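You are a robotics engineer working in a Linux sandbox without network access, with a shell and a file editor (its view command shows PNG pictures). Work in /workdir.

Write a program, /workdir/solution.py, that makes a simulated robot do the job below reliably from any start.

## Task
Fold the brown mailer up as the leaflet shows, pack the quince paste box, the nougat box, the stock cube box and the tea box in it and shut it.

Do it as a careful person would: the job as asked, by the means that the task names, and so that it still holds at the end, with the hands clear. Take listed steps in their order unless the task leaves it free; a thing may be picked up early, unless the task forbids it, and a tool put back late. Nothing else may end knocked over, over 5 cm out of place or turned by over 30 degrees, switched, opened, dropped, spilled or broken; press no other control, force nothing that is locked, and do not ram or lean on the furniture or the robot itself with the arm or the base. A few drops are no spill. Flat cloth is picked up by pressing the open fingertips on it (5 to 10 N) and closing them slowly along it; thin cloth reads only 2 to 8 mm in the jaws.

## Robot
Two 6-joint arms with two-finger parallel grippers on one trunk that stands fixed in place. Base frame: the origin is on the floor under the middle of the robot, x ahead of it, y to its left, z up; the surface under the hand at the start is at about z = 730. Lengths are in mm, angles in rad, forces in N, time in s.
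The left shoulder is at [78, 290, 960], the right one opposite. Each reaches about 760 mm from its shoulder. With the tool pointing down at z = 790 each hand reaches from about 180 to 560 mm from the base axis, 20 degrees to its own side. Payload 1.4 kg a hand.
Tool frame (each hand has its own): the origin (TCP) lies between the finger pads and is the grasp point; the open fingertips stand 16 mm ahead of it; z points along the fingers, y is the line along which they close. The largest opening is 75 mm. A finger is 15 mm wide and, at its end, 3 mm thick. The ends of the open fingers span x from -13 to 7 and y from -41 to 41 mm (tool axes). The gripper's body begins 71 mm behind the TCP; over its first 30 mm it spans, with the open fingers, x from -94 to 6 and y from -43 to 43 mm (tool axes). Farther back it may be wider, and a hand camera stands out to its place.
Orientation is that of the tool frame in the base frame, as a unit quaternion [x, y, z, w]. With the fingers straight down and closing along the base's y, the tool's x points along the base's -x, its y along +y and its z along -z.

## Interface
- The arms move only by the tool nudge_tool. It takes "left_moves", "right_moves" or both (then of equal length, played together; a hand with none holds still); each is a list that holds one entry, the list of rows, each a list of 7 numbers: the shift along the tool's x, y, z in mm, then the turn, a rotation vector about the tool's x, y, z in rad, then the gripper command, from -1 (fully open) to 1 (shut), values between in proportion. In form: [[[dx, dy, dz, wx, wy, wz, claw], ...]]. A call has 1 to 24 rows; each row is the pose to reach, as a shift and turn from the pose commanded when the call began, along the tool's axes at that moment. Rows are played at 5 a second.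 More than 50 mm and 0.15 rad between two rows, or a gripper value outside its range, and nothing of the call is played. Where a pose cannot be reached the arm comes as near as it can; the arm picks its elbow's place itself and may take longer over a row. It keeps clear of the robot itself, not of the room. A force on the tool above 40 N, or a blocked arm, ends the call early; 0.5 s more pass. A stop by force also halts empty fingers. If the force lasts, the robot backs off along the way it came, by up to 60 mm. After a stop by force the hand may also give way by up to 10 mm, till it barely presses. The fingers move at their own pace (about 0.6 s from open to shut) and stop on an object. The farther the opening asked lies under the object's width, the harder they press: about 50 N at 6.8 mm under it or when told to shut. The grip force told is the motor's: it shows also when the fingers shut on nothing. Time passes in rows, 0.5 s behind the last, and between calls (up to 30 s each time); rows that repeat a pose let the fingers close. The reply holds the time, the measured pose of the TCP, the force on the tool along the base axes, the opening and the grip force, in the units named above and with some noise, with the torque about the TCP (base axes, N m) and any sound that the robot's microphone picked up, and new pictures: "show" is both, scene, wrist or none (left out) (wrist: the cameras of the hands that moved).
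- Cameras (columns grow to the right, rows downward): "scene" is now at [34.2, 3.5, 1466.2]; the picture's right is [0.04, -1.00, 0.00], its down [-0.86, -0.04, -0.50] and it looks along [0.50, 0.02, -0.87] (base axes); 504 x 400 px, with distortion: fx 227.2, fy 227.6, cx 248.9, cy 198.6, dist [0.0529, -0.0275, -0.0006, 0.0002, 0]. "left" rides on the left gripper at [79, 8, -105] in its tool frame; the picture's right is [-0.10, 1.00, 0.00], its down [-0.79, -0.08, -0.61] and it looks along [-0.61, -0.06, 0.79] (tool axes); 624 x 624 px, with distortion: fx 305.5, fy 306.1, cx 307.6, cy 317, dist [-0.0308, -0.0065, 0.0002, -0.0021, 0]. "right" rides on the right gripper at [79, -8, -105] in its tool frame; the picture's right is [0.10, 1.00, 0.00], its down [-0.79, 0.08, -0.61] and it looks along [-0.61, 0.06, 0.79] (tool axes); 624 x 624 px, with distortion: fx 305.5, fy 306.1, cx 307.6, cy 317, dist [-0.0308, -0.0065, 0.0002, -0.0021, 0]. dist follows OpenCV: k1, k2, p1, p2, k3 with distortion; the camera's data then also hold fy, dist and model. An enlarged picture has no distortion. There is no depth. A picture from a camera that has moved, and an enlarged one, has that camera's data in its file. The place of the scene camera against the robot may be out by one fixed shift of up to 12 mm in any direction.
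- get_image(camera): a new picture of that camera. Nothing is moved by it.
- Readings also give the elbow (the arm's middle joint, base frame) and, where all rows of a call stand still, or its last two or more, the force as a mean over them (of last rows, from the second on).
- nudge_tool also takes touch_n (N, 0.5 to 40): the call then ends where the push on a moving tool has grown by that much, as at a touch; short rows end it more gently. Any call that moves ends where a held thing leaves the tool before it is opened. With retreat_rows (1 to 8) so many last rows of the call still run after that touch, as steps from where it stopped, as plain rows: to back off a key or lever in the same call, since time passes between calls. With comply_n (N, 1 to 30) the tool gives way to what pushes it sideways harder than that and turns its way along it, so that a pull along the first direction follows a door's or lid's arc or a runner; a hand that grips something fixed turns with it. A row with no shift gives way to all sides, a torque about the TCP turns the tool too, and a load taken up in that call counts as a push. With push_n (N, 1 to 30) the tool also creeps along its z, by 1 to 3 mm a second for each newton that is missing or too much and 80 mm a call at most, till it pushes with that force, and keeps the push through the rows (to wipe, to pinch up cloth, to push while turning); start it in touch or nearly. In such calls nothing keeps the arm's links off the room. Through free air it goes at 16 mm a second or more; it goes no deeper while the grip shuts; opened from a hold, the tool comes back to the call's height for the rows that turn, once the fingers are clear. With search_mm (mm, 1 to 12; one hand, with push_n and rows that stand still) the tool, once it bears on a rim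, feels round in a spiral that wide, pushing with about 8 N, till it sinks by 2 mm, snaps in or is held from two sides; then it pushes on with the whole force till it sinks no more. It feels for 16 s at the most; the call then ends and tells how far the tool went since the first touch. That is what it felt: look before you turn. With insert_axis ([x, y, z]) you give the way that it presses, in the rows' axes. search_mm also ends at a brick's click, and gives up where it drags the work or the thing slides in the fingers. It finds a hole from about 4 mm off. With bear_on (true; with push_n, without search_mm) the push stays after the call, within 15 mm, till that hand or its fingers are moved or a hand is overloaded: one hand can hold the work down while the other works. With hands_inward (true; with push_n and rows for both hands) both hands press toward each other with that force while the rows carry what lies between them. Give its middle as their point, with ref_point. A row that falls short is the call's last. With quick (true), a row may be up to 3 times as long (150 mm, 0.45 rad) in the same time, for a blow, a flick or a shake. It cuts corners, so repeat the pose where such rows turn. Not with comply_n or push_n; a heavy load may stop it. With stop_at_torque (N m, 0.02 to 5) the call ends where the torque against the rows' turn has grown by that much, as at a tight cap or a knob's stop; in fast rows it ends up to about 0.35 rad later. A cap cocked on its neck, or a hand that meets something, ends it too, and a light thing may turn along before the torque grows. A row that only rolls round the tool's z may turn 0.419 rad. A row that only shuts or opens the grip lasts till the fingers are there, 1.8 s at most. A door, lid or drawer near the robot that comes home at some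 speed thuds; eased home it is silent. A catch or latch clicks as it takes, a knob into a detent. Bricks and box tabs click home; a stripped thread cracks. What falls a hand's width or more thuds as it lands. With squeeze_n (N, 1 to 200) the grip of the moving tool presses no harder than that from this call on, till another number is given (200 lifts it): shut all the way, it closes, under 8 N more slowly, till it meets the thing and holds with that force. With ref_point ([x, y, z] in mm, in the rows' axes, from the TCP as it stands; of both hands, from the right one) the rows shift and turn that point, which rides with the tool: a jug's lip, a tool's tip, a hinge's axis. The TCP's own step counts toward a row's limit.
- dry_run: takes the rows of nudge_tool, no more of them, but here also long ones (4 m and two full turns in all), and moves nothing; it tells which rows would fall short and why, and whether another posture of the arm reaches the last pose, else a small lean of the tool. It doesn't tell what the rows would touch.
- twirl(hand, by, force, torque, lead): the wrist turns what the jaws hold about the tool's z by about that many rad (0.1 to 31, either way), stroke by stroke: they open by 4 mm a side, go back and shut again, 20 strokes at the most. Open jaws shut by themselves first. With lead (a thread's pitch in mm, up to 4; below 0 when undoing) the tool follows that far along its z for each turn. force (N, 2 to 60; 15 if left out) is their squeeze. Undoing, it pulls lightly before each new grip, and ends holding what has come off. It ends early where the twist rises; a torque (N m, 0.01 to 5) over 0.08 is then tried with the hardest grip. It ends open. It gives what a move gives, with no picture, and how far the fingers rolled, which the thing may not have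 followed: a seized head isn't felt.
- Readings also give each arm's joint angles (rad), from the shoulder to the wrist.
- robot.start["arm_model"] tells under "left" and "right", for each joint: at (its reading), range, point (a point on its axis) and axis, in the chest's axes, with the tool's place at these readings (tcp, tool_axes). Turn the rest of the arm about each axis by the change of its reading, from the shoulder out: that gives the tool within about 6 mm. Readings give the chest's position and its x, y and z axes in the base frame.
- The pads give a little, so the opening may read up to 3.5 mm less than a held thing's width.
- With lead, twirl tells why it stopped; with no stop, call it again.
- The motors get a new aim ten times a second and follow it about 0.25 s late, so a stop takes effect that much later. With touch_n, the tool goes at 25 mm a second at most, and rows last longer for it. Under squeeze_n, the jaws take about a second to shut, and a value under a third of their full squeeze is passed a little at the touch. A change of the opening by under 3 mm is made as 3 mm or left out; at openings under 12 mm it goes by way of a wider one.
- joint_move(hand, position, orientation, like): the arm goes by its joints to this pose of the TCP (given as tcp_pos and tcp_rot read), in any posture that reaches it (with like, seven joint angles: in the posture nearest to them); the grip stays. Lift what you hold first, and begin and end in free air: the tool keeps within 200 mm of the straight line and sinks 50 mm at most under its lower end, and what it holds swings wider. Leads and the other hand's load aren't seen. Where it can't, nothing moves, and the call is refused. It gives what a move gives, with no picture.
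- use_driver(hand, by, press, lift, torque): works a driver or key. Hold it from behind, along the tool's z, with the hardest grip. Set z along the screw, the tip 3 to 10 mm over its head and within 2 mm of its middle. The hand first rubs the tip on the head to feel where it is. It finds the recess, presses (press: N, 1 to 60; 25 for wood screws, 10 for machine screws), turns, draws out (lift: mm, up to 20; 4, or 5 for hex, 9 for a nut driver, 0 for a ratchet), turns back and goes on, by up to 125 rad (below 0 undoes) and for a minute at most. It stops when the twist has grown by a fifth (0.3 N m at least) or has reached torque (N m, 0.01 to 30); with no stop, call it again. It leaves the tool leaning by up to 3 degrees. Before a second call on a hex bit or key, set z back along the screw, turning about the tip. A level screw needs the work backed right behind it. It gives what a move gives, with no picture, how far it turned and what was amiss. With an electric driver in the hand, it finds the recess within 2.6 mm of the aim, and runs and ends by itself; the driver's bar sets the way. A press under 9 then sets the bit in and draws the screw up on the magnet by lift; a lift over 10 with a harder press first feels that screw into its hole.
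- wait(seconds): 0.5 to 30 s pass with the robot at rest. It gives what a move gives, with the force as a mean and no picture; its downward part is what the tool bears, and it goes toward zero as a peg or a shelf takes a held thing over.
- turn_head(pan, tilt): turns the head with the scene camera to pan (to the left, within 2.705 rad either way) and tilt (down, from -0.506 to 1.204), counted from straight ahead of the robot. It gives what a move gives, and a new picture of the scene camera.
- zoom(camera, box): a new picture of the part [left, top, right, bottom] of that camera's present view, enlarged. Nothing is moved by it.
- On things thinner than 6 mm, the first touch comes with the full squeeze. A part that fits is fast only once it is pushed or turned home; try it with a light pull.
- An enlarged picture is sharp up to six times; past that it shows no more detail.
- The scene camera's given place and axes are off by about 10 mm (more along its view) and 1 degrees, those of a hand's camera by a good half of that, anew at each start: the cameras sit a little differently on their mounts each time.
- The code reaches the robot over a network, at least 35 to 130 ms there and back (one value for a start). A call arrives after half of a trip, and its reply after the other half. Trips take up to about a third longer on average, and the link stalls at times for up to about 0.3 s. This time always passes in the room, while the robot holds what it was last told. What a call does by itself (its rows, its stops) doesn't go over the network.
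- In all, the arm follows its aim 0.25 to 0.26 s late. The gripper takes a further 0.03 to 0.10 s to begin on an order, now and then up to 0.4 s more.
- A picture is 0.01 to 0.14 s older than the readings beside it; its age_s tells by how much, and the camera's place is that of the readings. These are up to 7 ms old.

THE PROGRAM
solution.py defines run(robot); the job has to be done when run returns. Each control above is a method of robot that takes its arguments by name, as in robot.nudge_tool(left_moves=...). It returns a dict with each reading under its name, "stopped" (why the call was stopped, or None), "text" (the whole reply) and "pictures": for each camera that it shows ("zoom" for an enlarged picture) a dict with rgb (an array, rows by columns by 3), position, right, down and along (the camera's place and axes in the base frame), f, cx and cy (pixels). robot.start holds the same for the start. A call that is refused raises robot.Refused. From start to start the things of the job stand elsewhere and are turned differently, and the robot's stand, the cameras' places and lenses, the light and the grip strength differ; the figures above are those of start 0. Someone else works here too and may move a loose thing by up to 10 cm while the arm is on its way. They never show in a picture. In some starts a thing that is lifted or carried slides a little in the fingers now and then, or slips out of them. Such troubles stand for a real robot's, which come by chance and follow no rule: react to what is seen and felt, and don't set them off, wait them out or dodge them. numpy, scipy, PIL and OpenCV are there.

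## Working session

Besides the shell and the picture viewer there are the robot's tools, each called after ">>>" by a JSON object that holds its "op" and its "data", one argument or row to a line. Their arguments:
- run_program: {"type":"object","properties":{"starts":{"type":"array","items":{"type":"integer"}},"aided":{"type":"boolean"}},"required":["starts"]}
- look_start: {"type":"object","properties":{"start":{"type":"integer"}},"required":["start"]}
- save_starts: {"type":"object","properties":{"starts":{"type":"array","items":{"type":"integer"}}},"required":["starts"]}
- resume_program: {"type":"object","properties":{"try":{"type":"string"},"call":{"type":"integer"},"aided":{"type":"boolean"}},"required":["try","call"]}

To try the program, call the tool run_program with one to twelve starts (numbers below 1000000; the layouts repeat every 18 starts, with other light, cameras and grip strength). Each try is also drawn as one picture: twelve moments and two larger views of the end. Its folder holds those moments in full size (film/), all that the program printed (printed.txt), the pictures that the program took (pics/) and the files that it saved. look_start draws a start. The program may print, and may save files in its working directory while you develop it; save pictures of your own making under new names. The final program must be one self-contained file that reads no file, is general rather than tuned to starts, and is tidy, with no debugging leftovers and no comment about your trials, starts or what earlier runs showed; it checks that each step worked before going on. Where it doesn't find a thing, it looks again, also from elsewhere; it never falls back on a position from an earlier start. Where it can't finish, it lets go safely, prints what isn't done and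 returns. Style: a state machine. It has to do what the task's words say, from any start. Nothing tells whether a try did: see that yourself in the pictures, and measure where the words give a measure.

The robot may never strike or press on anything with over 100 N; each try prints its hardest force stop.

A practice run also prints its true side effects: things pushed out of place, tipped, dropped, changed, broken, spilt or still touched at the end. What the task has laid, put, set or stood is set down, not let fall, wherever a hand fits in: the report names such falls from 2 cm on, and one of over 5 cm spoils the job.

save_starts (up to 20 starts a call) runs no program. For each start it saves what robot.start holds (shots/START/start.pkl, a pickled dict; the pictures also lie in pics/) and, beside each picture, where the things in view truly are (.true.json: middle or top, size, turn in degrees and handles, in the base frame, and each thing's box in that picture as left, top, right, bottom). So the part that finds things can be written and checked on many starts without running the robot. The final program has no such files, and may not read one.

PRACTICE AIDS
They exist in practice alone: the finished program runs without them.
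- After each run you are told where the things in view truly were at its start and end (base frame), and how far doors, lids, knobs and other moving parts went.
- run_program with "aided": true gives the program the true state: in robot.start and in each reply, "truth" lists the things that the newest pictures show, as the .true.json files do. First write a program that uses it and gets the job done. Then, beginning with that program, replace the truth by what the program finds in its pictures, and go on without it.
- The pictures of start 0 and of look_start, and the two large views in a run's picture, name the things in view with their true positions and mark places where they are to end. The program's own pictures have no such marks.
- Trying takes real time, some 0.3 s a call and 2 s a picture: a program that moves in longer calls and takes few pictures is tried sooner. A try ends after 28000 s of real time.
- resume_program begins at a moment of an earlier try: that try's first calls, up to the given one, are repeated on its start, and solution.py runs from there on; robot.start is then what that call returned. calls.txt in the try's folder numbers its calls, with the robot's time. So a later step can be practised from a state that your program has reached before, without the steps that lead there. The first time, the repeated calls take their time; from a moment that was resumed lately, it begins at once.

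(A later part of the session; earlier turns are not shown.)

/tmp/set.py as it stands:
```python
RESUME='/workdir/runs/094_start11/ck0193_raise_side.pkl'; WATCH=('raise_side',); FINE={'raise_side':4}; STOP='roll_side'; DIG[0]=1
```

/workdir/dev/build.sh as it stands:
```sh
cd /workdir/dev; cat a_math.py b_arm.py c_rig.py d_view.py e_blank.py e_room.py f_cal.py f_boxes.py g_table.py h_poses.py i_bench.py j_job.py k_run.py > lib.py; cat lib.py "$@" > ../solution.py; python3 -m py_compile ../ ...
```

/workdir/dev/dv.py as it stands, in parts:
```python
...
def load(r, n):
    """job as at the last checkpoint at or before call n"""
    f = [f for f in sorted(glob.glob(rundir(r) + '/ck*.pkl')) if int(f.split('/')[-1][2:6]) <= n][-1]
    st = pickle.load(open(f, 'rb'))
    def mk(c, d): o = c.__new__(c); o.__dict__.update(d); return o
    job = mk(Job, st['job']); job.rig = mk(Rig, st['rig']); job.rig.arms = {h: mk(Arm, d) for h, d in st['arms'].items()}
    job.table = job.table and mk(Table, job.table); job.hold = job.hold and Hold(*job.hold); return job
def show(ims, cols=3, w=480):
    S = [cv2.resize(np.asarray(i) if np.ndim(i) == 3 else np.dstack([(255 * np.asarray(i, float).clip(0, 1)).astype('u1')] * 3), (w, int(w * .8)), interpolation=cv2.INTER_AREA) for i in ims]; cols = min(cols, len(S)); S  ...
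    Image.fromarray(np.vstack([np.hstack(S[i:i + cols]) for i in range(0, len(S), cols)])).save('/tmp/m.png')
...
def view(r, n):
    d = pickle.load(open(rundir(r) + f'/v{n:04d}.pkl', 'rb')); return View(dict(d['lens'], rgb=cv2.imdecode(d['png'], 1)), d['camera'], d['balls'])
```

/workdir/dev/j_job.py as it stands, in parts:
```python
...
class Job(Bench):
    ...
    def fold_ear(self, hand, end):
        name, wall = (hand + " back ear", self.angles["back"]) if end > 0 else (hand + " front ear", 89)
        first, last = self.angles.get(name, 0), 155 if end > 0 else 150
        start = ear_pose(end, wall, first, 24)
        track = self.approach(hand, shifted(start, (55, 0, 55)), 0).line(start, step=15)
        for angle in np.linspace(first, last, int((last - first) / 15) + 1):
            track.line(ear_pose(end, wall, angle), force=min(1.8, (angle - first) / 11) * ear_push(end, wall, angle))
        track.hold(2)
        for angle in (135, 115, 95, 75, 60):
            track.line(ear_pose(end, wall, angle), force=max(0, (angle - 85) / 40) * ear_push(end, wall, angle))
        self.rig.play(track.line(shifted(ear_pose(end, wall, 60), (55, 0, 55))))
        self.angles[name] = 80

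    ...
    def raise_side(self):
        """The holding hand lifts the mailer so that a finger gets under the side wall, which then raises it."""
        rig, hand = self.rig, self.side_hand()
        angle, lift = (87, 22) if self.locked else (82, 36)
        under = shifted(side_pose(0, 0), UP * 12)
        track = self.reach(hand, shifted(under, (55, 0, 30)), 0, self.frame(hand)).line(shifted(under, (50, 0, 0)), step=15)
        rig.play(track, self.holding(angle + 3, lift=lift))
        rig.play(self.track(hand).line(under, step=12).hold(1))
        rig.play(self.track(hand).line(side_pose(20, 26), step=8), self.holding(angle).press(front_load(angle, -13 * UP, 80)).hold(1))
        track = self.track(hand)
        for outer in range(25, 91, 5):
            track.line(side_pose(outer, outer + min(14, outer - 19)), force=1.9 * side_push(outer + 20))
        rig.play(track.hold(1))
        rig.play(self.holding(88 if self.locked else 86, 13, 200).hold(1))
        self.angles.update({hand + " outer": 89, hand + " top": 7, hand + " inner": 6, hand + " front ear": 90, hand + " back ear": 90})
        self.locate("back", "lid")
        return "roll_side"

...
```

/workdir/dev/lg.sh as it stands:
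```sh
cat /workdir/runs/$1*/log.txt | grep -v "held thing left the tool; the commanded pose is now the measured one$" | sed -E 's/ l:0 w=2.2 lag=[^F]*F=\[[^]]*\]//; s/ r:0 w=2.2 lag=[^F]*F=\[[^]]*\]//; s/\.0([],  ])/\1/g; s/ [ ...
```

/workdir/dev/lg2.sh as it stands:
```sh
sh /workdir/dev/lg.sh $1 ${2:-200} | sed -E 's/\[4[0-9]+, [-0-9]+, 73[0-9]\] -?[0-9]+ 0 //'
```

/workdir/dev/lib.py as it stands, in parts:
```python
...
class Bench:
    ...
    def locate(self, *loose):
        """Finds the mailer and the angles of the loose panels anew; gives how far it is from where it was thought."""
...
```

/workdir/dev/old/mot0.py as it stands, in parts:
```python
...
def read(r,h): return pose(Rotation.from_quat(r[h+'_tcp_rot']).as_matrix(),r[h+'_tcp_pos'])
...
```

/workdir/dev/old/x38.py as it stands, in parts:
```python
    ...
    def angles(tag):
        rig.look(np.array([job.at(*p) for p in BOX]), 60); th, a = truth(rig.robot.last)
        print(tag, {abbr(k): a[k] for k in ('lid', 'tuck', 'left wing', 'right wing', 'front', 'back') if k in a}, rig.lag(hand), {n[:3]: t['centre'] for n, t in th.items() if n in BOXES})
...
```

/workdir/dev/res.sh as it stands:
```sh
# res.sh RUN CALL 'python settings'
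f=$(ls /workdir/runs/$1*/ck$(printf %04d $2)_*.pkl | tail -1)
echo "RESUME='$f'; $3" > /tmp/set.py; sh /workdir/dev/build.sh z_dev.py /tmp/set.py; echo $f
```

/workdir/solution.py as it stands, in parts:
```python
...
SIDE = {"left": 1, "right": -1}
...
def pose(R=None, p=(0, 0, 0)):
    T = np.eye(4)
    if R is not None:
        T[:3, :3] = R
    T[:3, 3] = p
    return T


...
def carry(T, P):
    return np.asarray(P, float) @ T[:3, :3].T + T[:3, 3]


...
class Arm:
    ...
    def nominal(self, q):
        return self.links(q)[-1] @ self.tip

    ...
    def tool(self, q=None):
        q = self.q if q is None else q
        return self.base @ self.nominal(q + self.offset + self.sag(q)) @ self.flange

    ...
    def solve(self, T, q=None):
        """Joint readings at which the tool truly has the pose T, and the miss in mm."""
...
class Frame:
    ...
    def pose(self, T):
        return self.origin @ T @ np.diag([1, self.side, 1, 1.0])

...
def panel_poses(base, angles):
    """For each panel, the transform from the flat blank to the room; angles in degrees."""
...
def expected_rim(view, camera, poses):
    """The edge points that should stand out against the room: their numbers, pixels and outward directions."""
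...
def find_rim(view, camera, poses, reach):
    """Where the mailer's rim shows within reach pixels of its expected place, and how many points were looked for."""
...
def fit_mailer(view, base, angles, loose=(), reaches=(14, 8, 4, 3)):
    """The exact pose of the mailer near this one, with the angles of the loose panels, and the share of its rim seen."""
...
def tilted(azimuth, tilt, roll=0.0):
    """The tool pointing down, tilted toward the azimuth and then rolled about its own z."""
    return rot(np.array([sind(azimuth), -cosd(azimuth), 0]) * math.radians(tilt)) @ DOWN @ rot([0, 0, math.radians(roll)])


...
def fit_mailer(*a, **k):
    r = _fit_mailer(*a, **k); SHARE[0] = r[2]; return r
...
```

View /tmp/m.png

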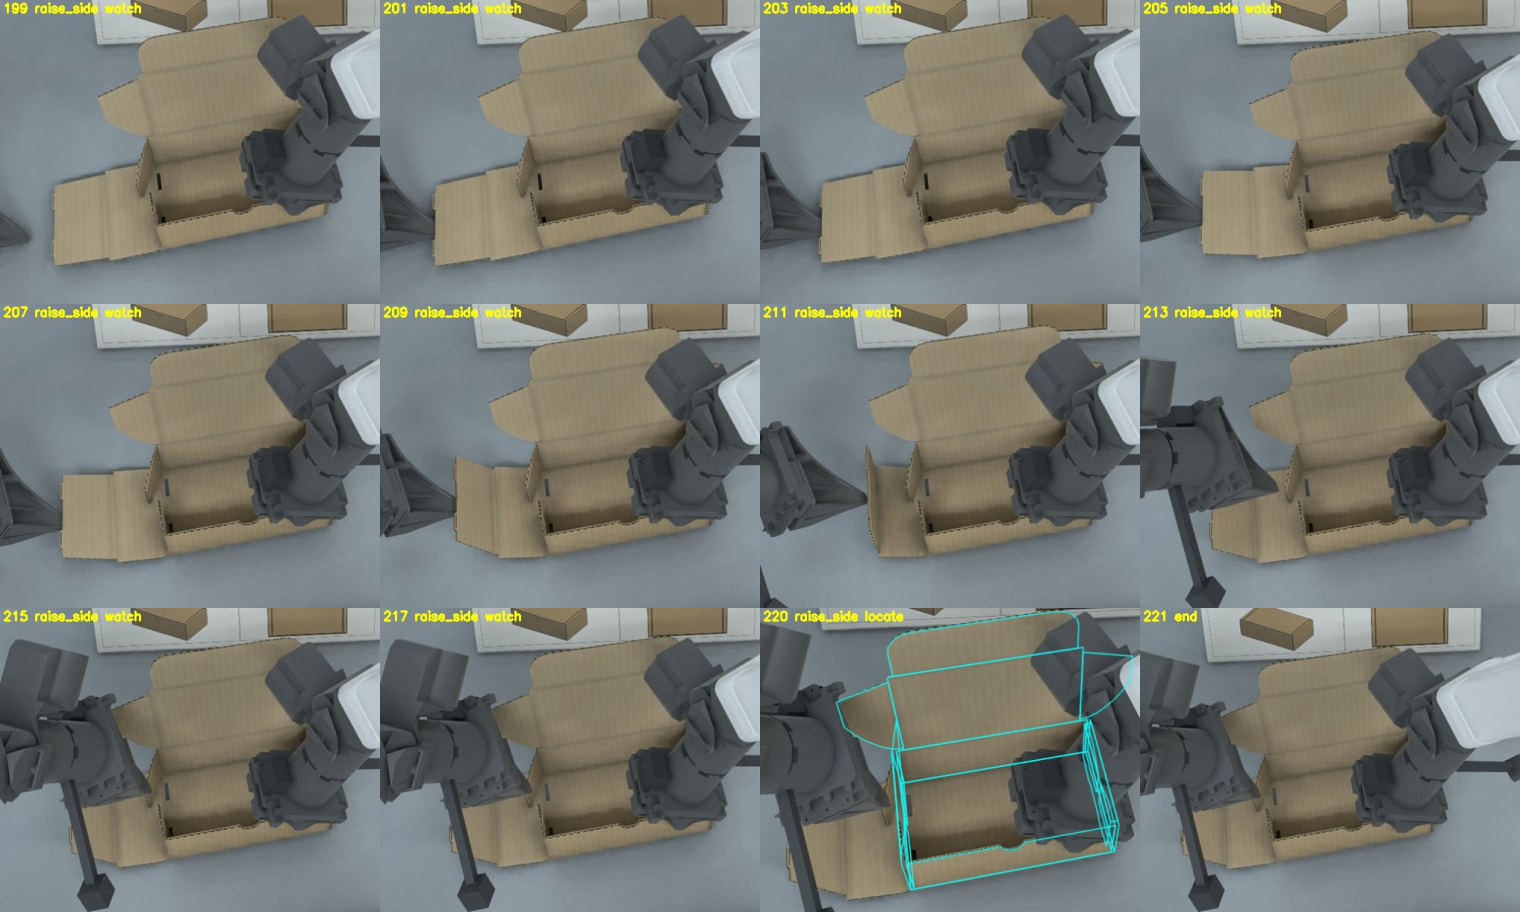

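```bash
cd /workdir/dev; cat > sub.py <<'E'
def sub(f,a,b,n=1):
    s=open(f).read(); assert a in s,(f,a); open(f,'w').write(s.replace(a,b) if n==0 else s.replace(a,b,n))
E
python3 - <<'E'
from sub import sub
sub('j_job.py','155 if end > 0 else 150','175 if end > 0 else 152')
sub('j_job.py','(87, 22) if self.locked','(87, 34) if self.locked')
sub('j_job.py','''        track = self.track(hand)
        for outer in range(25, 91, 5):''','''        self.angles.update({hand + " outer": 14, hand + " top": 6, hand + " inner": 6})
        self.locate(hand + " outer", hand + " inner", "back", "lid")
        track = self.track(hand)
        for outer in range(25, 91, 5):''')
E
cat /tmp/fake.txt; sh res.sh 094 179 "WATCH=('raise_side','wings','tuck','crease','shut')"
```

```text
0 m 1 near 280 foot 768 site 410 {'clear': 5, 'place': 2} rows 2457 13s  | roll_side2:arms=23; pack4:up=-21
1 m -1 near 215 foot 634 site 385 {'clear': 5, 'place': 2} rows 2488 14s  | roll_side2:arms=23; pack4:up=-22
2 m -1 near 276 foot 734 site 410 {'clear': 5, 'place': 2} rows 2416 13s  | roll_side2:arms=23; pack4:up=-21
3 m 1 near 215 foot 643 site 390 {'clear': 3, 'place': 2} rows 2355 13s  | roll_side2:arms=23; pack4:up=-21
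4 m 1 near 264 foot 735 site 410 {'clear': 5, 'place': 2} rows 2463 14s  | roll_side2:arms=23; pack4:up=-21
5 m 1 near 280 foot 696 site 410 {'clear': 5, 'place': 2} rows 2464 14s  | roll_side2:arms=23; pack4:up=-21
6 m -1 near 215 foot 640 site 390 {'clear': 5, 'place': 2} rows 2437 14s  | calibrate1:mail=5; calibrate2:mail=5; clear1:mail=5; clear2:mail=5; clear3:mail=5; clear4:mail=5; place1:mail=5; roll_side2:arms=23; pack4:up=-21
7 m -1 near 215 foot 650 site 405 {'clear': 5, 'place': 2} rows 2475 14s  | roll_side2:arms=23; pack4:up=-21
8 m 1 near 215 foot 612 site 410 {'clear': 5, 'place': 2} rows 2475 14s  | roll_side2:arms=23; pack4:up=-21
/workdir/runs/094_start11/ck0179_ears.pkl
```

>>> {"op": "resume_program", "data": {
  "try": "094_start11",
  "call": 179,
  "aided": true
}}

```text
start 11: the program ran to its end; ended at 728 s after 194 calls; force stops 0; side effects: none; picture: runs/096_start11/film.png
truly, at the start (base frame, mm): brown mailer middle [392.0, 9.0, 731.0], turned -80.0 degrees; quince paste box middle [584.0, 423.0, 739.0], turned 153.0 degrees; brown mailer inside top [396.0, 10.0, 733.0], turned -80.0 degrees; nougat box middle [426.0, -305.0, 739.0], turned -129.0 degrees; stock cube box middle [591.0, 259.0, 739.0], turned -99.0 degrees; tea box middle [580.0, -180.0, 739.0], turned -139.0 degrees; brown mailer left inner wall middle [360.0, 197.0, 731.0], turned to 0.0 degrees (shut 90.0, open 0.0); brown mailer left wall top middle [365.0, 166.0, 731.0], turned to 0.0 degrees (shut 90.0, open 0.0); brown mailer left outer wall middle [370.0, 135.0, 731.0], turned to -0.0 degrees (shut 90.0, open 0.0); brown mailer left front ear middle [289.0, 113.0, 731.0], turned to -0.0 degrees (shut 90.0, open 0.0); brown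 mailer left back ear middle [454.0, 142.0, 731.0], turned to 0.0 degrees (shut 90.0, open 0.0); brown mailer right front ear middle [330.0, -123.0, 731.0], turned to -0.0 degrees (shut 90.0, open 0.0); brown mailer front wall middle [309.0, -5.0, 731.0], turned to 0.0 degrees (shut 90.0, open 0.0); brown mailer right outer wall middle [414.0, -116.0, 731.0], turned to -0.0 degrees (shut 90.0, open 0.0); brown mailer left lid wing middle [541.0, 145.0, 731.0], turned to 0.0 degrees (shut 90.0, open 0.0); brown mailer right wall top middle [419.0, -147.0, 731.0], turned to 0.0 degrees (shut 90.0, open 0.0)
truly, at the end (base frame, mm): brown mailer middle [423.0, 5.0, 731.0], turned -91.0 degrees; quince paste box middle [429.0, 41.0, 742.0], turned 179.0 degrees; brown mailer inside top [427.0, 5.0, 733.0], turned -91.0 degrees; nougat box middle [403.0, 9.0, 761.0], turned -93.0 degrees; stock cube box middle [451.0, 1.0, 761.0], turned 88.0 degrees; tea box middle [431.0, -30.0, 742.0], turned 179.0 degrees; brown mailer left wall top middle [425.0, 101.0, 788.0], turned to 92.1 degrees (shut 90.0, open 0.0); brown mailer right wall top middle [422.0, -90.0, 789.0], turned to 87.4 degrees (shut 90.0, open 0.0); brown mailer left front ear middle [393.0, 101.0, 759.0], turned to 89.5 degrees (shut 90.0, open 0.0); brown mailer right front ear middle [390.0, -89.0, 759.0], turned to 89.5 degrees (shut 90.0, open 0.0); brown mailer left outer wall middle [425.0, 104.0, 760.0], turned to 89.5 degrees (shut 90.0, open 0.0); brown mailer right outer wall middle [422.0, -93.0, 760.0], turned to 89.5 degrees (shut 90.0, open 0.0); brown mailer left inner wall middle [425.0, 97.0, 760.0], turned to 87.2 degrees (shut 90.0, open 0.0); brown mailer left lid wing middle [424.0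, 93.0, 766.0], turned to 88.9 degrees (shut 90.0, open 0.0); brown mailer right inner wall middle [422.0, -86.0, 761.0], turned to 91.9 degrees (shut 90.0, open 0.0); brown mailer right lid wing middle [422.0, -82.0, 766.0], turned to 88.9 degrees (shut 90.0, open 0.0)
truly, parts that move: brown mailer left inner wall turns from 90 (shut) to 0 (open) degrees: 0 at the start, 0 to 110.3 on the way, 87.2 at the end; brown mailer left wall top turns from 90 (shut) to 0 (open) degrees: 0 at the start, 0 to 98.2 on the way, 92.1 at the end; brown mailer left outer wall turns from 90 (shut) to 0 (open) degrees: -0 at the start, -2.4 to 90.6 on the way, 89.5 at the end; brown mailer left front ear turns from 90 (shut) to 0 (open) degrees: -0 at the start, -0 to 94 on the way, 89.5 at the end; brown mailer left back ear turns from 90 (shut) to 0 (open) degrees: 0 at the start, -96 to 153.7 on the way, 89.5 at the end; brown mailer right front ear turns from 90 (shut) to 0 (open) degrees: -0 at the start, -0 to 93.6 on the way, 89.5 at the end; brown mailer front wall turns from 90 (shut) to 0 (open) degrees: 0 at the start, -2.3 to 121.1 on the way, 89.5 at the end; brown mailer right outer wall turns from 90 (shut) to 0 (open) degrees: -0 at the start, -2.1 to 90.6 on the way, 89.5 at the end
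```

```bash
cd /workdir/dev; sh lg2.sh 096 190 | sed -E 's/ R(be|fe|outer)=90//g; s/ Rinner=91 Rtop=88//'
```

```text
== ears call 179 t=0 cpu=0
[180]   approach r:19 w=40 lag=[ 0 -1 -1] F=[ 2 -3  0]
[181]   locate [422.3   7.8] turn 1.1 d=0.2 share=0.93  | true back=88 front=87 Rinner=91 Rtop=89
[182]   take_hold r:11 w=2.2 lag=[ 4 -1 -2] F=[ 1 -2  1]
[183]   take_hold r:1 w=2.2 lag=[ 3 -2 -2] F=[ 0 -2  4]
[184]   bring r:7 w=2.2 lag=[ 3 -2 -2] F=[-1 -1  1]
[185]   ears r:2 w=2.2 lag=[ 4 -4 -4] F=[-1  2 12]
[186]   locate [422.9   0.2] turn 7.6 d=2 share=0.93 back=88 lid=-0 | true back=88 front=89
[187]   approach l:12 w=0 lag=[-1 -2  1] F=[ 0 -5  2]
[189]   fold_ear l:33 w=0 lag=[0 2 0] F=[ 0 -1 -2]
[190]   approach l:3 w=0 lag=[ 2 -1  0] F=[ 0  2 -1]
[192]   fold_ear l:27 w=0 lag=[-2 -1 -2] F=[ 1  0 -2]
[193]   locate [425.   -3.3] turn 6.5 d=4.9 share=0.98 back=88 lid=1 | true front=89 Lfe=84
== raise_side call 193 t=389 cpu=1
[194]   raise_side l:9 w=0 lag=[-1  1 -1] F=[-2  1  2] r:5 w=2.2 lag=[ 2 -5 -4] F=[-2 -1 -1]
[195]   watch [429, -5, 761] -83 1 back=88 front=90
[196]   raise_side l:6 w=0 lag=[-1  0  0] F=[-1  1 -1]
[197]   watch [430, -6, 761] -83 1 front=90 Lfe=84
[198]   raise_side l:4 w=0 lag=[-2  0 -4] F=[-1  2 -1] r:9 w=2.2 lag=[ 4 -7 -4] F=[ 1  1 12]
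[199]   watch [431, -7, 733] -84 2 front=90 Lfe=84 Linner=6 Louter=15 Ltop=8
[200]   locate [421.8  -8.4] turn 5.7 d=6.2 share=0.86 left outer=17 left inner=4 back=87 lid=3 | true [431, -7, 733] -84 2 front=90 Lfe=84 Linner=6 Louter=15 Ltop=8 Rinner=91 
[201]   raise_side l:15 w=0 lag=[ 0 -1 -1] F=[-2 -1  0]
[202]   watch [431, -7, 733] -84 1 front=89 Lbe=90 Lfe=90 Linner=4 Louter=90 Ltop=6
[203]   raise_side l:0 w=0 lag=[ 0 -1 -1] F=[-3  0  0] r:2 w=2.2 lag=[ 2 -3 -4] F=[-2  3 10]
[204]   watch [431, -7, 733] -84 1 front=89 Lbe=90 Lfe=90 Linner=4 Louter=90 Ltop=6
[205]   locate [421.9 -10.3] turn 5.6 d=1.9 share=0.82 back=87 lid=2 | true [431, -7, 733] -84 1 front=89 Lbe=90 Lfe=90 Linner=4 Louter=90 Ltop=6
== roll_side call 205 t=402 cpu=2
[206]   roll_side l:24 w=30.4 lag=[ -1 -10 -10] F=[-1 -2  2]
[207]   roll_side l:4 w=25.1 lag=[ 1 -7  2] F=[-2 -3  3]
[208]   roll_side l:3 w=23.8 lag=[ 6 -3  6] F=[-3 -4  4]
[209]   roll_side l:3 w=21.8 lag=[ 7 -3  8] F=[-3 -1  8]
[210]   roll_side l:3 w=18.7 lag=[ 7 -2  8] F=[-1 -2  6]
[211]   roll_side l:3 w=15 lag=[ 6 -2  8] F=[-1 -2  5]
[212]   roll_side l:3 w=10.8 lag=[ 6 -2  8] F=[1 0 3]
[213]   roll_side l:3 w=10.1 lag=[ 7 -2  8] F=[0 0 4]
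   <214> heard: click, click
[214]   roll_side l:4 w=9.9 lag=[ 7 -3  2] F=[-1 -3 24]
[215]   roll_side l:8 w=29.9 lag=[-1 -1 -4] F=[2 2 0]
== lock_side call 215 t=420 cpu=2
[216]   lock_side l:4 w=0 lag=[1 1 0] F=[-2 -2  1]
[217]   lock_side l:18 w=0 lag=[-4 -1 -2] F=[-1 -2 -2]
[218]   park l:16 w=75 lag=[-2  0  1] F=[ 0  0 -2]
[219]   bring r:12 w=2.2 lag=[ 1 -3 -1] F=[-1  0  0]
[220]   let_go r:7 w=30.1 lag=[ 1 -1  0] F=[ 0  0 -1]
[221]   park r:19 w=75 lag=[ 1 -1  3] F=[ 0  0 -1]
[222]   locate [422.6  -3.2] turn 26.9 d=4 share=0.98 back=89 lid=1 | true Lbe=90 Louter=90 Ltop=93
== pack call 222 t=439 cpu=2
[224]   fit_box quince paste box (array([350.5, 434.6, 739.5]), 179.6) | true [357, 437, 739] -180 0
[225]   locate [422.5  -3.3] turn 26.9 d=0.2 share=0.98 lid=1 | true Lbe=90 Louter=90 Ltop=93
[226]   pick l:9 w=75 lag=[2 1 0] F=[-1  2  0]
[226]   fit_box quince paste box (array([348.3, 432.7, 739.5]), -0.4) | true [357, 437, 739] -180 0
[227]   pick l:10 w=51.5 lag=[ 1 -2  1] F=[ 1 -1  2]
[228]   pick l:3 w=51.5 lag=[ 1 -3 -1] F=[ 0  0 -2]
[229]   pack l:22 w=51.5 lag=[-2 -1 -4] F=[-2 -1  0]
[229]   fit_box quince paste box None | true [422, 31, 808] -153 1
[230]   locate [422.6  -3.2] turn 26.9 d=0.1 share=1.00  | true back=89 front=89 Lbe=90 Lfe=90 Linner=86 Louter=90 Ltop=93
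[231]   pack l:1 w=51.5 lag=[-3 -1 -4] F=[-2  0 -1]
[232]   set_down l:12 w=51.5 lag=[-3 -2  3] F=[-3  0  2]
[233]   pack l:3 w=57.4 lag=[-3 -1  4] F=[0 0 0]
[234]   pack l:7 w=57.4 lag=[ 0 -1 -3] F=[ 0  0 -1]
[235]   park l:19 w=75 lag=[ 2  0 -1] F=[ 1 -3 -2]
[236]   locate [422.8  -3.3] turn 26.9 d=0.3 share=0.99 lid=1 | true Lbe=90 Linner=86 Louter=90 Ltop=93
== pack call 237 t=465 cpu=4
[239]   fit_box tea box (array([ 333.9, -437.1,  739.5]), -180.0) | true [347, -437, 739] -180 0
[240]   locate [422.7  -3.4] turn 26.9 d=0.1 share=0.98 lid=1 | true Lbe=90 Linner=86 Louter=90 Ltop=93
[241]   pick r:9 w=75 lag=[ 1 -1 -1] F=[ 2  0 -1]
[241]   fit_box tea box (array([ 329.4, -434.4,  739.5]), 179.3) | true [347, -437, 739] -180 0
[242]   pick r:10 w=51.9 lag=[ 1 -3  0] F=[0 0 1]
[243]   pick r:3 w=51.9 lag=[ 1 -1  1] F=[ 0  0 -1]
[244]   pack r:17 w=51.9 lag=[ 1 -1 -3] F=[ 1 -2  0]
[244]   fit_box tea box None | true [457, -28, 810] -153 1
[245]   locate [422.8  -3.4] turn 26.9 d=0.1 share=1.00  | true back=89 front=89 Ltop=93
[246]   pack r:1 w=51.9 lag=[ 1 -1 -3] F=[ 0 -2  0]
[247]   set_down r:11 w=51.9 lag=[ 1 -3  2] F=[ 0 -2  3]
[248]   pack r:3 w=59 lag=[ 2 -5 -1] F=[ 1 -2  0]
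[249]   pack r:7 w=59 lag=[ 1 -2 -1] F=[ 1 -1 -2]
[250]   park r:16 w=75 lag=[2 1 5] F=[2 1 1]
[251]   locate [422.8  -3.3] turn 26.9 d=0.1 share=0.99 lid=1 | true Lbe=90 Linner=86 Louter=90 Ltop=93
== pack call 252 t=487 cpu=5
[254]   fit_box stock cube box (array([472.4, 434.2, 739. ]), -0.8) | true [479, 437, 739] 180 0
[255]   locate [422.8  -3.3] turn 26.9 d=0.1 share=0.98 lid=1 | true Lbe=90 Linner=86 Louter=90 Ltop=93
[256]   pick l:10 w=75 lag=[1 1 1] F=[ 0 -1  1]
[256]   fit_box stock cube box (array([470., 432., 739.]), 179.2) | true [479, 437, 739] 180 0
[257]   pick l:10 w=49.1 lag=[1 0 1] F=[0 0 2]
[258]   pick l:3 w=49.1 lag=[ 2 -3 -2] F=[ 1  0 -2]
[260]   pack l:25 w=49.1 lag=[-2  1  1] F=[-3 -1  0]
[260]   fit_box stock cube box None | true [427, -5, 812] 117 1
[261]   locate [422.6  -3.4] turn 27.1 d=0.3 share=0.99  | true back=89 front=89 Lfe=90 Linner=86 Louter=90 Ltop=93
[262]   pack l:1 w=49.1 lag=[-2  1  1] F=[-3 -1  0]
[263]   set_down l:10 w=49.1 lag=[-1 -1  2] F=[-2  0  2]
[264]   pack l:3 w=55 lag=[-1  0  3] F=[0 1 1]
[265]   push_back l:21 w=55 lag=[ 0 -1 -1] F=[-2  1 -2]
[266]   park l:22 w=75 lag=[-2  3  0] F=[ 1 -2  0]
[267]   locate [422.7  -3.5] turn 26.9 d=0.2 share=0.99 lid=1 | true Lbe=90 Louter=90 Ltop=93
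== pack call 268 t=518 cpu=8
[270]   fit_box nougat box (array([ 471.7, -435.9,  739. ]), 0.4) | true [485, -435, 739] -179 0
[271]   locate [422.8  -3.4] turn 26.9 d=0.2 share=0.98 lid=1 | true Lbe=90 Louter=90 Ltop=93
[272]   approach r:19 w=30.4 lag=[-1 -1  1] F=[ 0 -2  1]
[273]   locate [422.8  -3.4] turn 26.9 d=0.1 share=0.99  | true back=89 front=89
[274]   take_hold r:9 w=2.4 lag=[-1 -1  0] F=[0 1 3]
[275]   take_hold r:1 w=2.4 lag=[-1 -2 -1] F=[0 0 4]
[276]   bring r:16 w=2.4 lag=[ 1 -3  0] F=[3 0 3]
[277]   let_go r:6 w=30.6 lag=[0 0 0] F=[ 1  0 -2]
[278]   park r:21 w=74.6 lag=[-2 -2  0] F=[ 0 -1  0]
[279]   locate [422.1   1.9] turn -26.9 d=3.5 share=0.93 lid=1 | true Lfe=90
[280]   pick r:10 w=63.6 lag=[ 0  0 -1] F=[0 0 0]
[280]   fit_box nougat box (array([ 467., -432.,  739.]), 179.8) | true [485, -435, 739] -179 0
[281]   pick r:10 w=35.2 lag=[0 0 2] F=[0 1 4]
[282]   pick r:3 w=35.2 lag=[ 1 -2 -1] F=[ 0  0 -3]
[284]   pack r:28 w=35 lag=[ 4 -2 -4] F=[2 1 1]
[284]   fit_box nougat box None | true [413, 14, 805] -116 1
[285]   locate [422.1   2. ] turn -26.9 d=0.1 share=0.95  | true back=89 front=90 Linner=86 Ltop=93
[286]   pack r:1 w=35 lag=[ 4 -2 -4] F=[ 0  0 -1]
[287]   set_down r:10 w=35 lag=[ 1 -1  5] F=[ 2 -1  4]
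[288]   pack r:3 w=40.9 lag=[ 1 -1  0] F=[1 1 2]
[289]   pack r:5 w=40.9 lag=[ 2  0 -3] F=[-2  1 -3]
[290]   park r:22 w=75 lag=[ 3 -1  2] F=[-1 -3 -3]
[291]   locate [424.3   1.5] turn -26.4 d=2.3 share=0.93 lid=1 | true Lfe=90 Rtop=88
== pack call 292 t=566 cpu=11
== wings call 292 t=566 cpu=11
[293]   approach r:21 w=29.9 lag=[4 2 2] F=[2 0 1]
[294]   watch back=89 front=90
[295]   locate [424.3   1.4] turn -26.5 d=0.2 share=0.95  | true back=89 front=90
[296]   take_hold r:9 w=2.4 lag=[4 0 1] F=[1 0 2]
[297]   watch back=89 front=90 Lfe=90
[298]   take_hold r:1 w=2.4 lag=[ 4 -1  1] F=[2 0 6]
[299]   watch back=89 front=90 Lfe=90
[300]   bring r:10 w=2.4 lag=[2 1 2] F=[0 0 0]
[301]   watch back=89 front=89 Lfe=90
[302]   wings r:2 w=2.4 lag=[ 3 -2  0] F=[-1  0 10]
[303]   watch back=89 front=89 Lfe=90
[304]   locate [415.   -0.1] turn -1.2 d=2.6 share=0.99 lid=1 | true back=89 front=89 Lfe=90
[305]   approach l:18 w=0 lag=[0 3 1] F=[0 2 0] r:0 w=2.4 lag=[ 3 -2  0] F=[-1  0 12]
[306]   watch back=90 front=89
[308]   wings l:43 w=56.3 lag=[1 1 2] F=[ 1 -4  0] r:0 w=2.4 lag=[ 3 -2  0] F=[ 1  0 12]
[309]   watch back=90 front=89 Ltop=92 Lwing=87 Rinner=92 Rtop=88
[310]   park l:17 w=75 lag=[0 1 1] F=[ 1  0 -2] r:0 w=2.4 lag=[ 3 -2  0] F=[ 1  1 13]
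[311]   watch back=90 front=89 Lfe=90 Rinner=92 Rtop=88
[312]   let_go r:6 w=30.6 lag=[ 1 -2  0] F=[ 1 -1 -2]
[313]   watch back=90 front=89 Rinner=92 Rtop=88
[314]   park r:22 w=74.6 lag=[ 1 -1  0] F=[0 1 0]
[315]   watch Lfe=90 Linner=87 Louter=90 Ltop=92 Lwing=87 Rinner=92 Rtop=88
[316]   locate [414.4   0. ] turn -0.9 d=0.8 share=0.98 lid=2 | true Lfe=90 Linner=87 Louter=90 Ltop=92 Lwing=87 Rinner=92 Rtop=88
== wings call 317 t=606 cpu=13
[318]   approach l:17 w=30.4 lag=[-1  0  0] F=[-1 -1  1]
[319]   watch back=90 front=89 Lbe=90 Lfe=90 Linner=87 Louter=90 Ltop=92 Lwing=87
[320]   locate [414.3   0. ] turn -0.8 d=0.1 share=0.99  | true back=90 front=89 Lbe=90 Lfe=90 Linner=87 Louter=90 Ltop=92 Lwing=87
[321]   take_hold l:9 w=2.4 lag=[-1 -1 -1] F=[0 0 1]
[322]   watch back=90 front=89 Lbe=90 Lfe=90 Linner=87 Louter=90 Ltop=92 Lwing=87
[323]   take_hold l:1 w=2.4 lag=[-2 -1 -2] F=[0 1 7]
[324]   watch back=90 front=89 Lbe=90 Lfe=90 Linner=87 Louter=90 Ltop=92 Lwing=87
[325]   wings l:2 w=2.4 lag=[-3 -2 -3] F=[ 1  1 13]
[326]   watch back=90 front=89 Lbe=90 Lfe=90 Linner=87 Louter=90 Ltop=92 Lwing=86
[327]   locate [414.2   0. ] turn -0.8 d=0.2 share=0.92 lid=2 | true back=90 front=89 Lbe=90 Lfe=90 Linner=87 Louter=90 Ltop=92 Lwing=86
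[328]   approach l:0 w=2.4 lag=[-3 -2 -3] F=[ 2 -1 13] r:17 w=0 lag=[1 1 0] F=[-1 -4  1]
[329]   watch back=90 front=89 Lbe=90 Lfe=90 Linner=87 Louter=90 Ltop=92 Lwing=86
[331]   wings l:0 w=2.4 lag=[-3 -2 -3] F=[ 0  0 14] r:43 w=56.1 lag=[ 1  0 -2] F=[0 0 0]
[332]   watch back=89 front=89 Lbe=90 Lfe=90 Linner=87 Louter=90 Ltop=92 Lwing=86 Rtop=88 Rwing=84
[333]   park l:0 w=2.4 lag=[-3 -3 -3] F=[-2  0 13] r:17 w=75 lag=[-1 -1  1] F=[-1 -1 -1]
[334]   watch back=89 front=89 Lbe=90 Lfe=90 Linner=87 Louter=90 Ltop=92 Lwing=86 lid=-2
[335]   let_go l:6 w=29.5 lag=[ 0 -1 -1] F=[ 0  1 -1]
[336]   watch back=89 front=89 Lbe=90 Lfe=90 Linner=87 Louter=90 Ltop=92 Lwing=86 lid=-2
[337]   park l:17 w=74.8 lag=[ 0 -3 -3] F=[ 0 -1 -1]
[338]   watch Lfe=90 Linner=87 Louter=90 Ltop=92 Lwing=86 Rinner=92 Rtop=88 Rwing=84
[339]   locate [413.3  -0.3] turn -1.3 d=1.2 share=0.93 lid=-0 | true Lfe=90 Linner=87 Louter=90 Ltop=92 Lwing=86 Rinner=92 Rtop=88 Rwing=84
== wings call 340 t=641 cpu=14
== tuck call 340 t=641 cpu=14
[341]   approach r:16 w=40 lag=[-4  1  0] F=[ 2 -6 -1]
[342]   watch back=89 Ltop=92 Lwing=86 lid=-2 Rinner=92 Rtop=88 Rwing=84
[343]   locate [413.3  -0.3] turn -1.3 d=0 share=0.94  | true back=89 Ltop=92 Lwing=86 lid=-2 Rinner=92 Rtop=88 Rwing=84
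[344]   tuck r:10 w=2.2 lag=[ 0 -1 -9] F=[ 1 -1  0]
[345]   watch back=89 Ltop=92 Lwing=86 Rinner=92 Rtop=88 Rwing=84
[347]   tuck r:39 w=40 lag=[-1  3  0] F=[-3  3  0]
[348]   watch back=90 front=89 Lwing=86 lid=1 Rinner=92 Rtop=88 Rwing=84 tuck=40
== crease call 348 t=658 cpu=14
[349]   approach r:10 w=46.2 lag=[ 0 -1  1] F=[ 3 -5 -2]
[350]   watch back=90 Lbe=90 Ltop=92 Lwing=86 lid=1 Rinner=92 Rtop=88 Rwing=84 tuck=40
[353]   locate [405.4   0.7] turn -1 d=8 share=0.60  | true back=90 Lbe=90 Ltop=92 Lwing=86 lid=1 Rinner=92 Rtop=88 Rwing=84 tuck=40
[354]   approach r:1 w=46.2 lag=[ 0 -2 -6] F=[-3  6  2]
[355]   watch back=90 Lbe=90 Ltop=92 Lwing=86 lid=1 Rinner=92 Rtop=88 Rwing=84 tuck=40
[358]   locate [405.5   0.6] turn -1 d=0.1 share=0.62  | true back=90 Lbe=90 Ltop=92 Lwing=86 lid=1 Rinner=92 Rtop=88 Rwing=84 tuck=40
[361]   crease r:43 w=5.1 lag=[ 1 -1  6] F=[-1  0  7]
[362]   watch back=91 front=90 Ltop=92 Lwing=86 lid=13 Rinner=92 Rtop=87 Rwing=84 tuck=172
[363]   crease r:24 w=4.8 lag=[-1  1  3] F=[ 1 -2  1]
[364]   watch back=90 front=90 Ltop=92 Lwing=87 lid=36 Rinner=92 Rtop=88 Rwing=86 tuck=172
== shut call 364 t=680 cpu=15
[366]   shut r:45 w=55.2 lag=[ 6  4 -4] F=[ 0  0 10]
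[367]   watch back=91 front=89 Lwing=89 lid=92 Rinner=92 Rtop=88 Rwing=89 tuck=102
[369]   shut r:11 w=55.4 lag=[ 4  1 -3] F=[ 0  0 -2]
[370]   watch front=90 Ltop=92 Lwing=89 lid=90 Rinner=92 Rtop=87 Rwing=89 tuck=102
[371]   park r:16 w=75 lag=[ 1  1 -1] F=[2 3 0]
[372]   watch Lfe=90 Linner=87 Louter=90 Ltop=92 Lwing=89 Rinner=92 Rtop=87 Rwing=89
[373] END Lfe=90 Linner=87 Louter=90 Ltop=92 Lwing=89 Rinner=92 Rtop=87 Rwing=89
time 728.0
```

View /workdir/runs/096_start11/film.png

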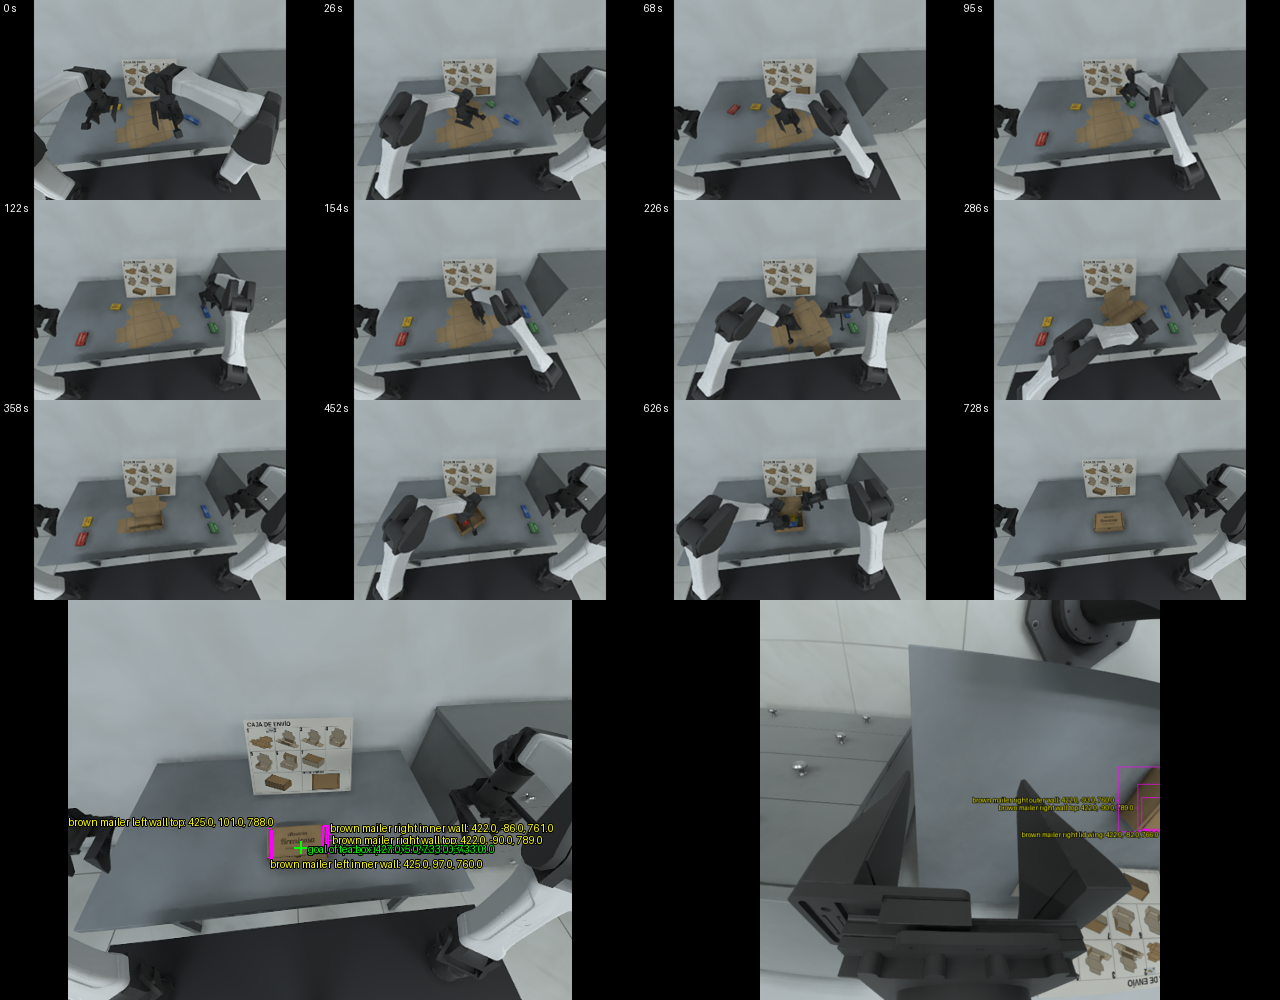

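```bash
cd /workdir/dev; cp ../solution.py /workdir/dev/first_success.txt; cat > s.py <<'E'
from dv import *
job=load('096',353)
for h,arm in job.rig.arms.items():
    q=arm.solve(pose(tilted(0,20),(380,100*SIDE[h],800)))[0]
    print(h, arm.errors[:3], carry(arm.tool(q),(-44,0,-166))-carry(arm.nominal(q),(-44,0,-166)), arm.tool(q)[:3,3]-arm.nominal(q)[:3,3])
ims=[]
for n in (343,351):
    v=view('096',n); ang=dict(job.angles); 
    if n==343: ang['tuck']=0
    print(ang)
    for loose in ((),('lid',),('lid','tuck')):
        b,a,s=fit_mailer(v,job.base,ang,loose); print(n,loose,b[:2,3],round(s,2),[round(a[k]) for k in loose])
    im=v.rgb.copy(); (ch,edge,nn),w=find_rim(v,v.camera,panel_poses(job.base,ang),4); c,at,_=expected_rim(v,v.camera,panel_poses(job.base,ang))
    for p in at: cv2.circle(im,tuple(p.round().astype(int).tolist()),2,(255,0,0),-1)
    for p in edge: cv2.circle(im,tuple(p.round().astype(int).tolist()),1,(0,255,0),-1)
    ims.append(im)
show(ims,2,700)
E
python3 s.py
```

```text
left [ 0.6   0.83 -5.65] [-6.21  1.84 -1.6 ] [-11.2    4.41  -2.14]
right [-4.23  1.49 -3.89] [-10.57  -5.62  -1.63] [-14.16  -6.75  -1.99]
{'front': 89, 'back': np.float64(88.83483045926074), 'lid': np.float64(-0.07168906845863043), 'left back ear': 90, 'base': 0, 'right back ear': 90, 'right front ear': 90, 'right outer': 90, 'right top': 89, 'right inner': 91, 'left front ear': 90, 'left outer': 90, 'left top': 89, 'left inner': 91, 'left wing': 87, 'right wing': 87, 'tuck': 0}
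343 () [413.28  -0.29] 0.94 []
343 ('lid',) [413.28  -0.3 ] 0.93 [0]
343 ('lid', 'tuck') [413.28  -0.27] 0.93 [0, 1]
{'front': 89, 'back': np.float64(88.83483045926074), 'lid': np.float64(-0.07168906845863043), 'left back ear': 90, 'base': 0, 'right back ear': 90, 'right front ear': 90, 'right outer': 90, 'right top': 89, 'right inner': 91, 'left front ear': 90, 'left outer': 90, 'left top': 89, 'left inner': 91, 'left wing': 87, 'right wing': 87, 'tuck': 43}
351 () [412.09   0.6 ] 0.55 []
351 ('lid',) [412.1    0.57] 0.94 [3]
351 ('lid', 'tuck') [412.1    0.58] 0.95 [3, 69]
```

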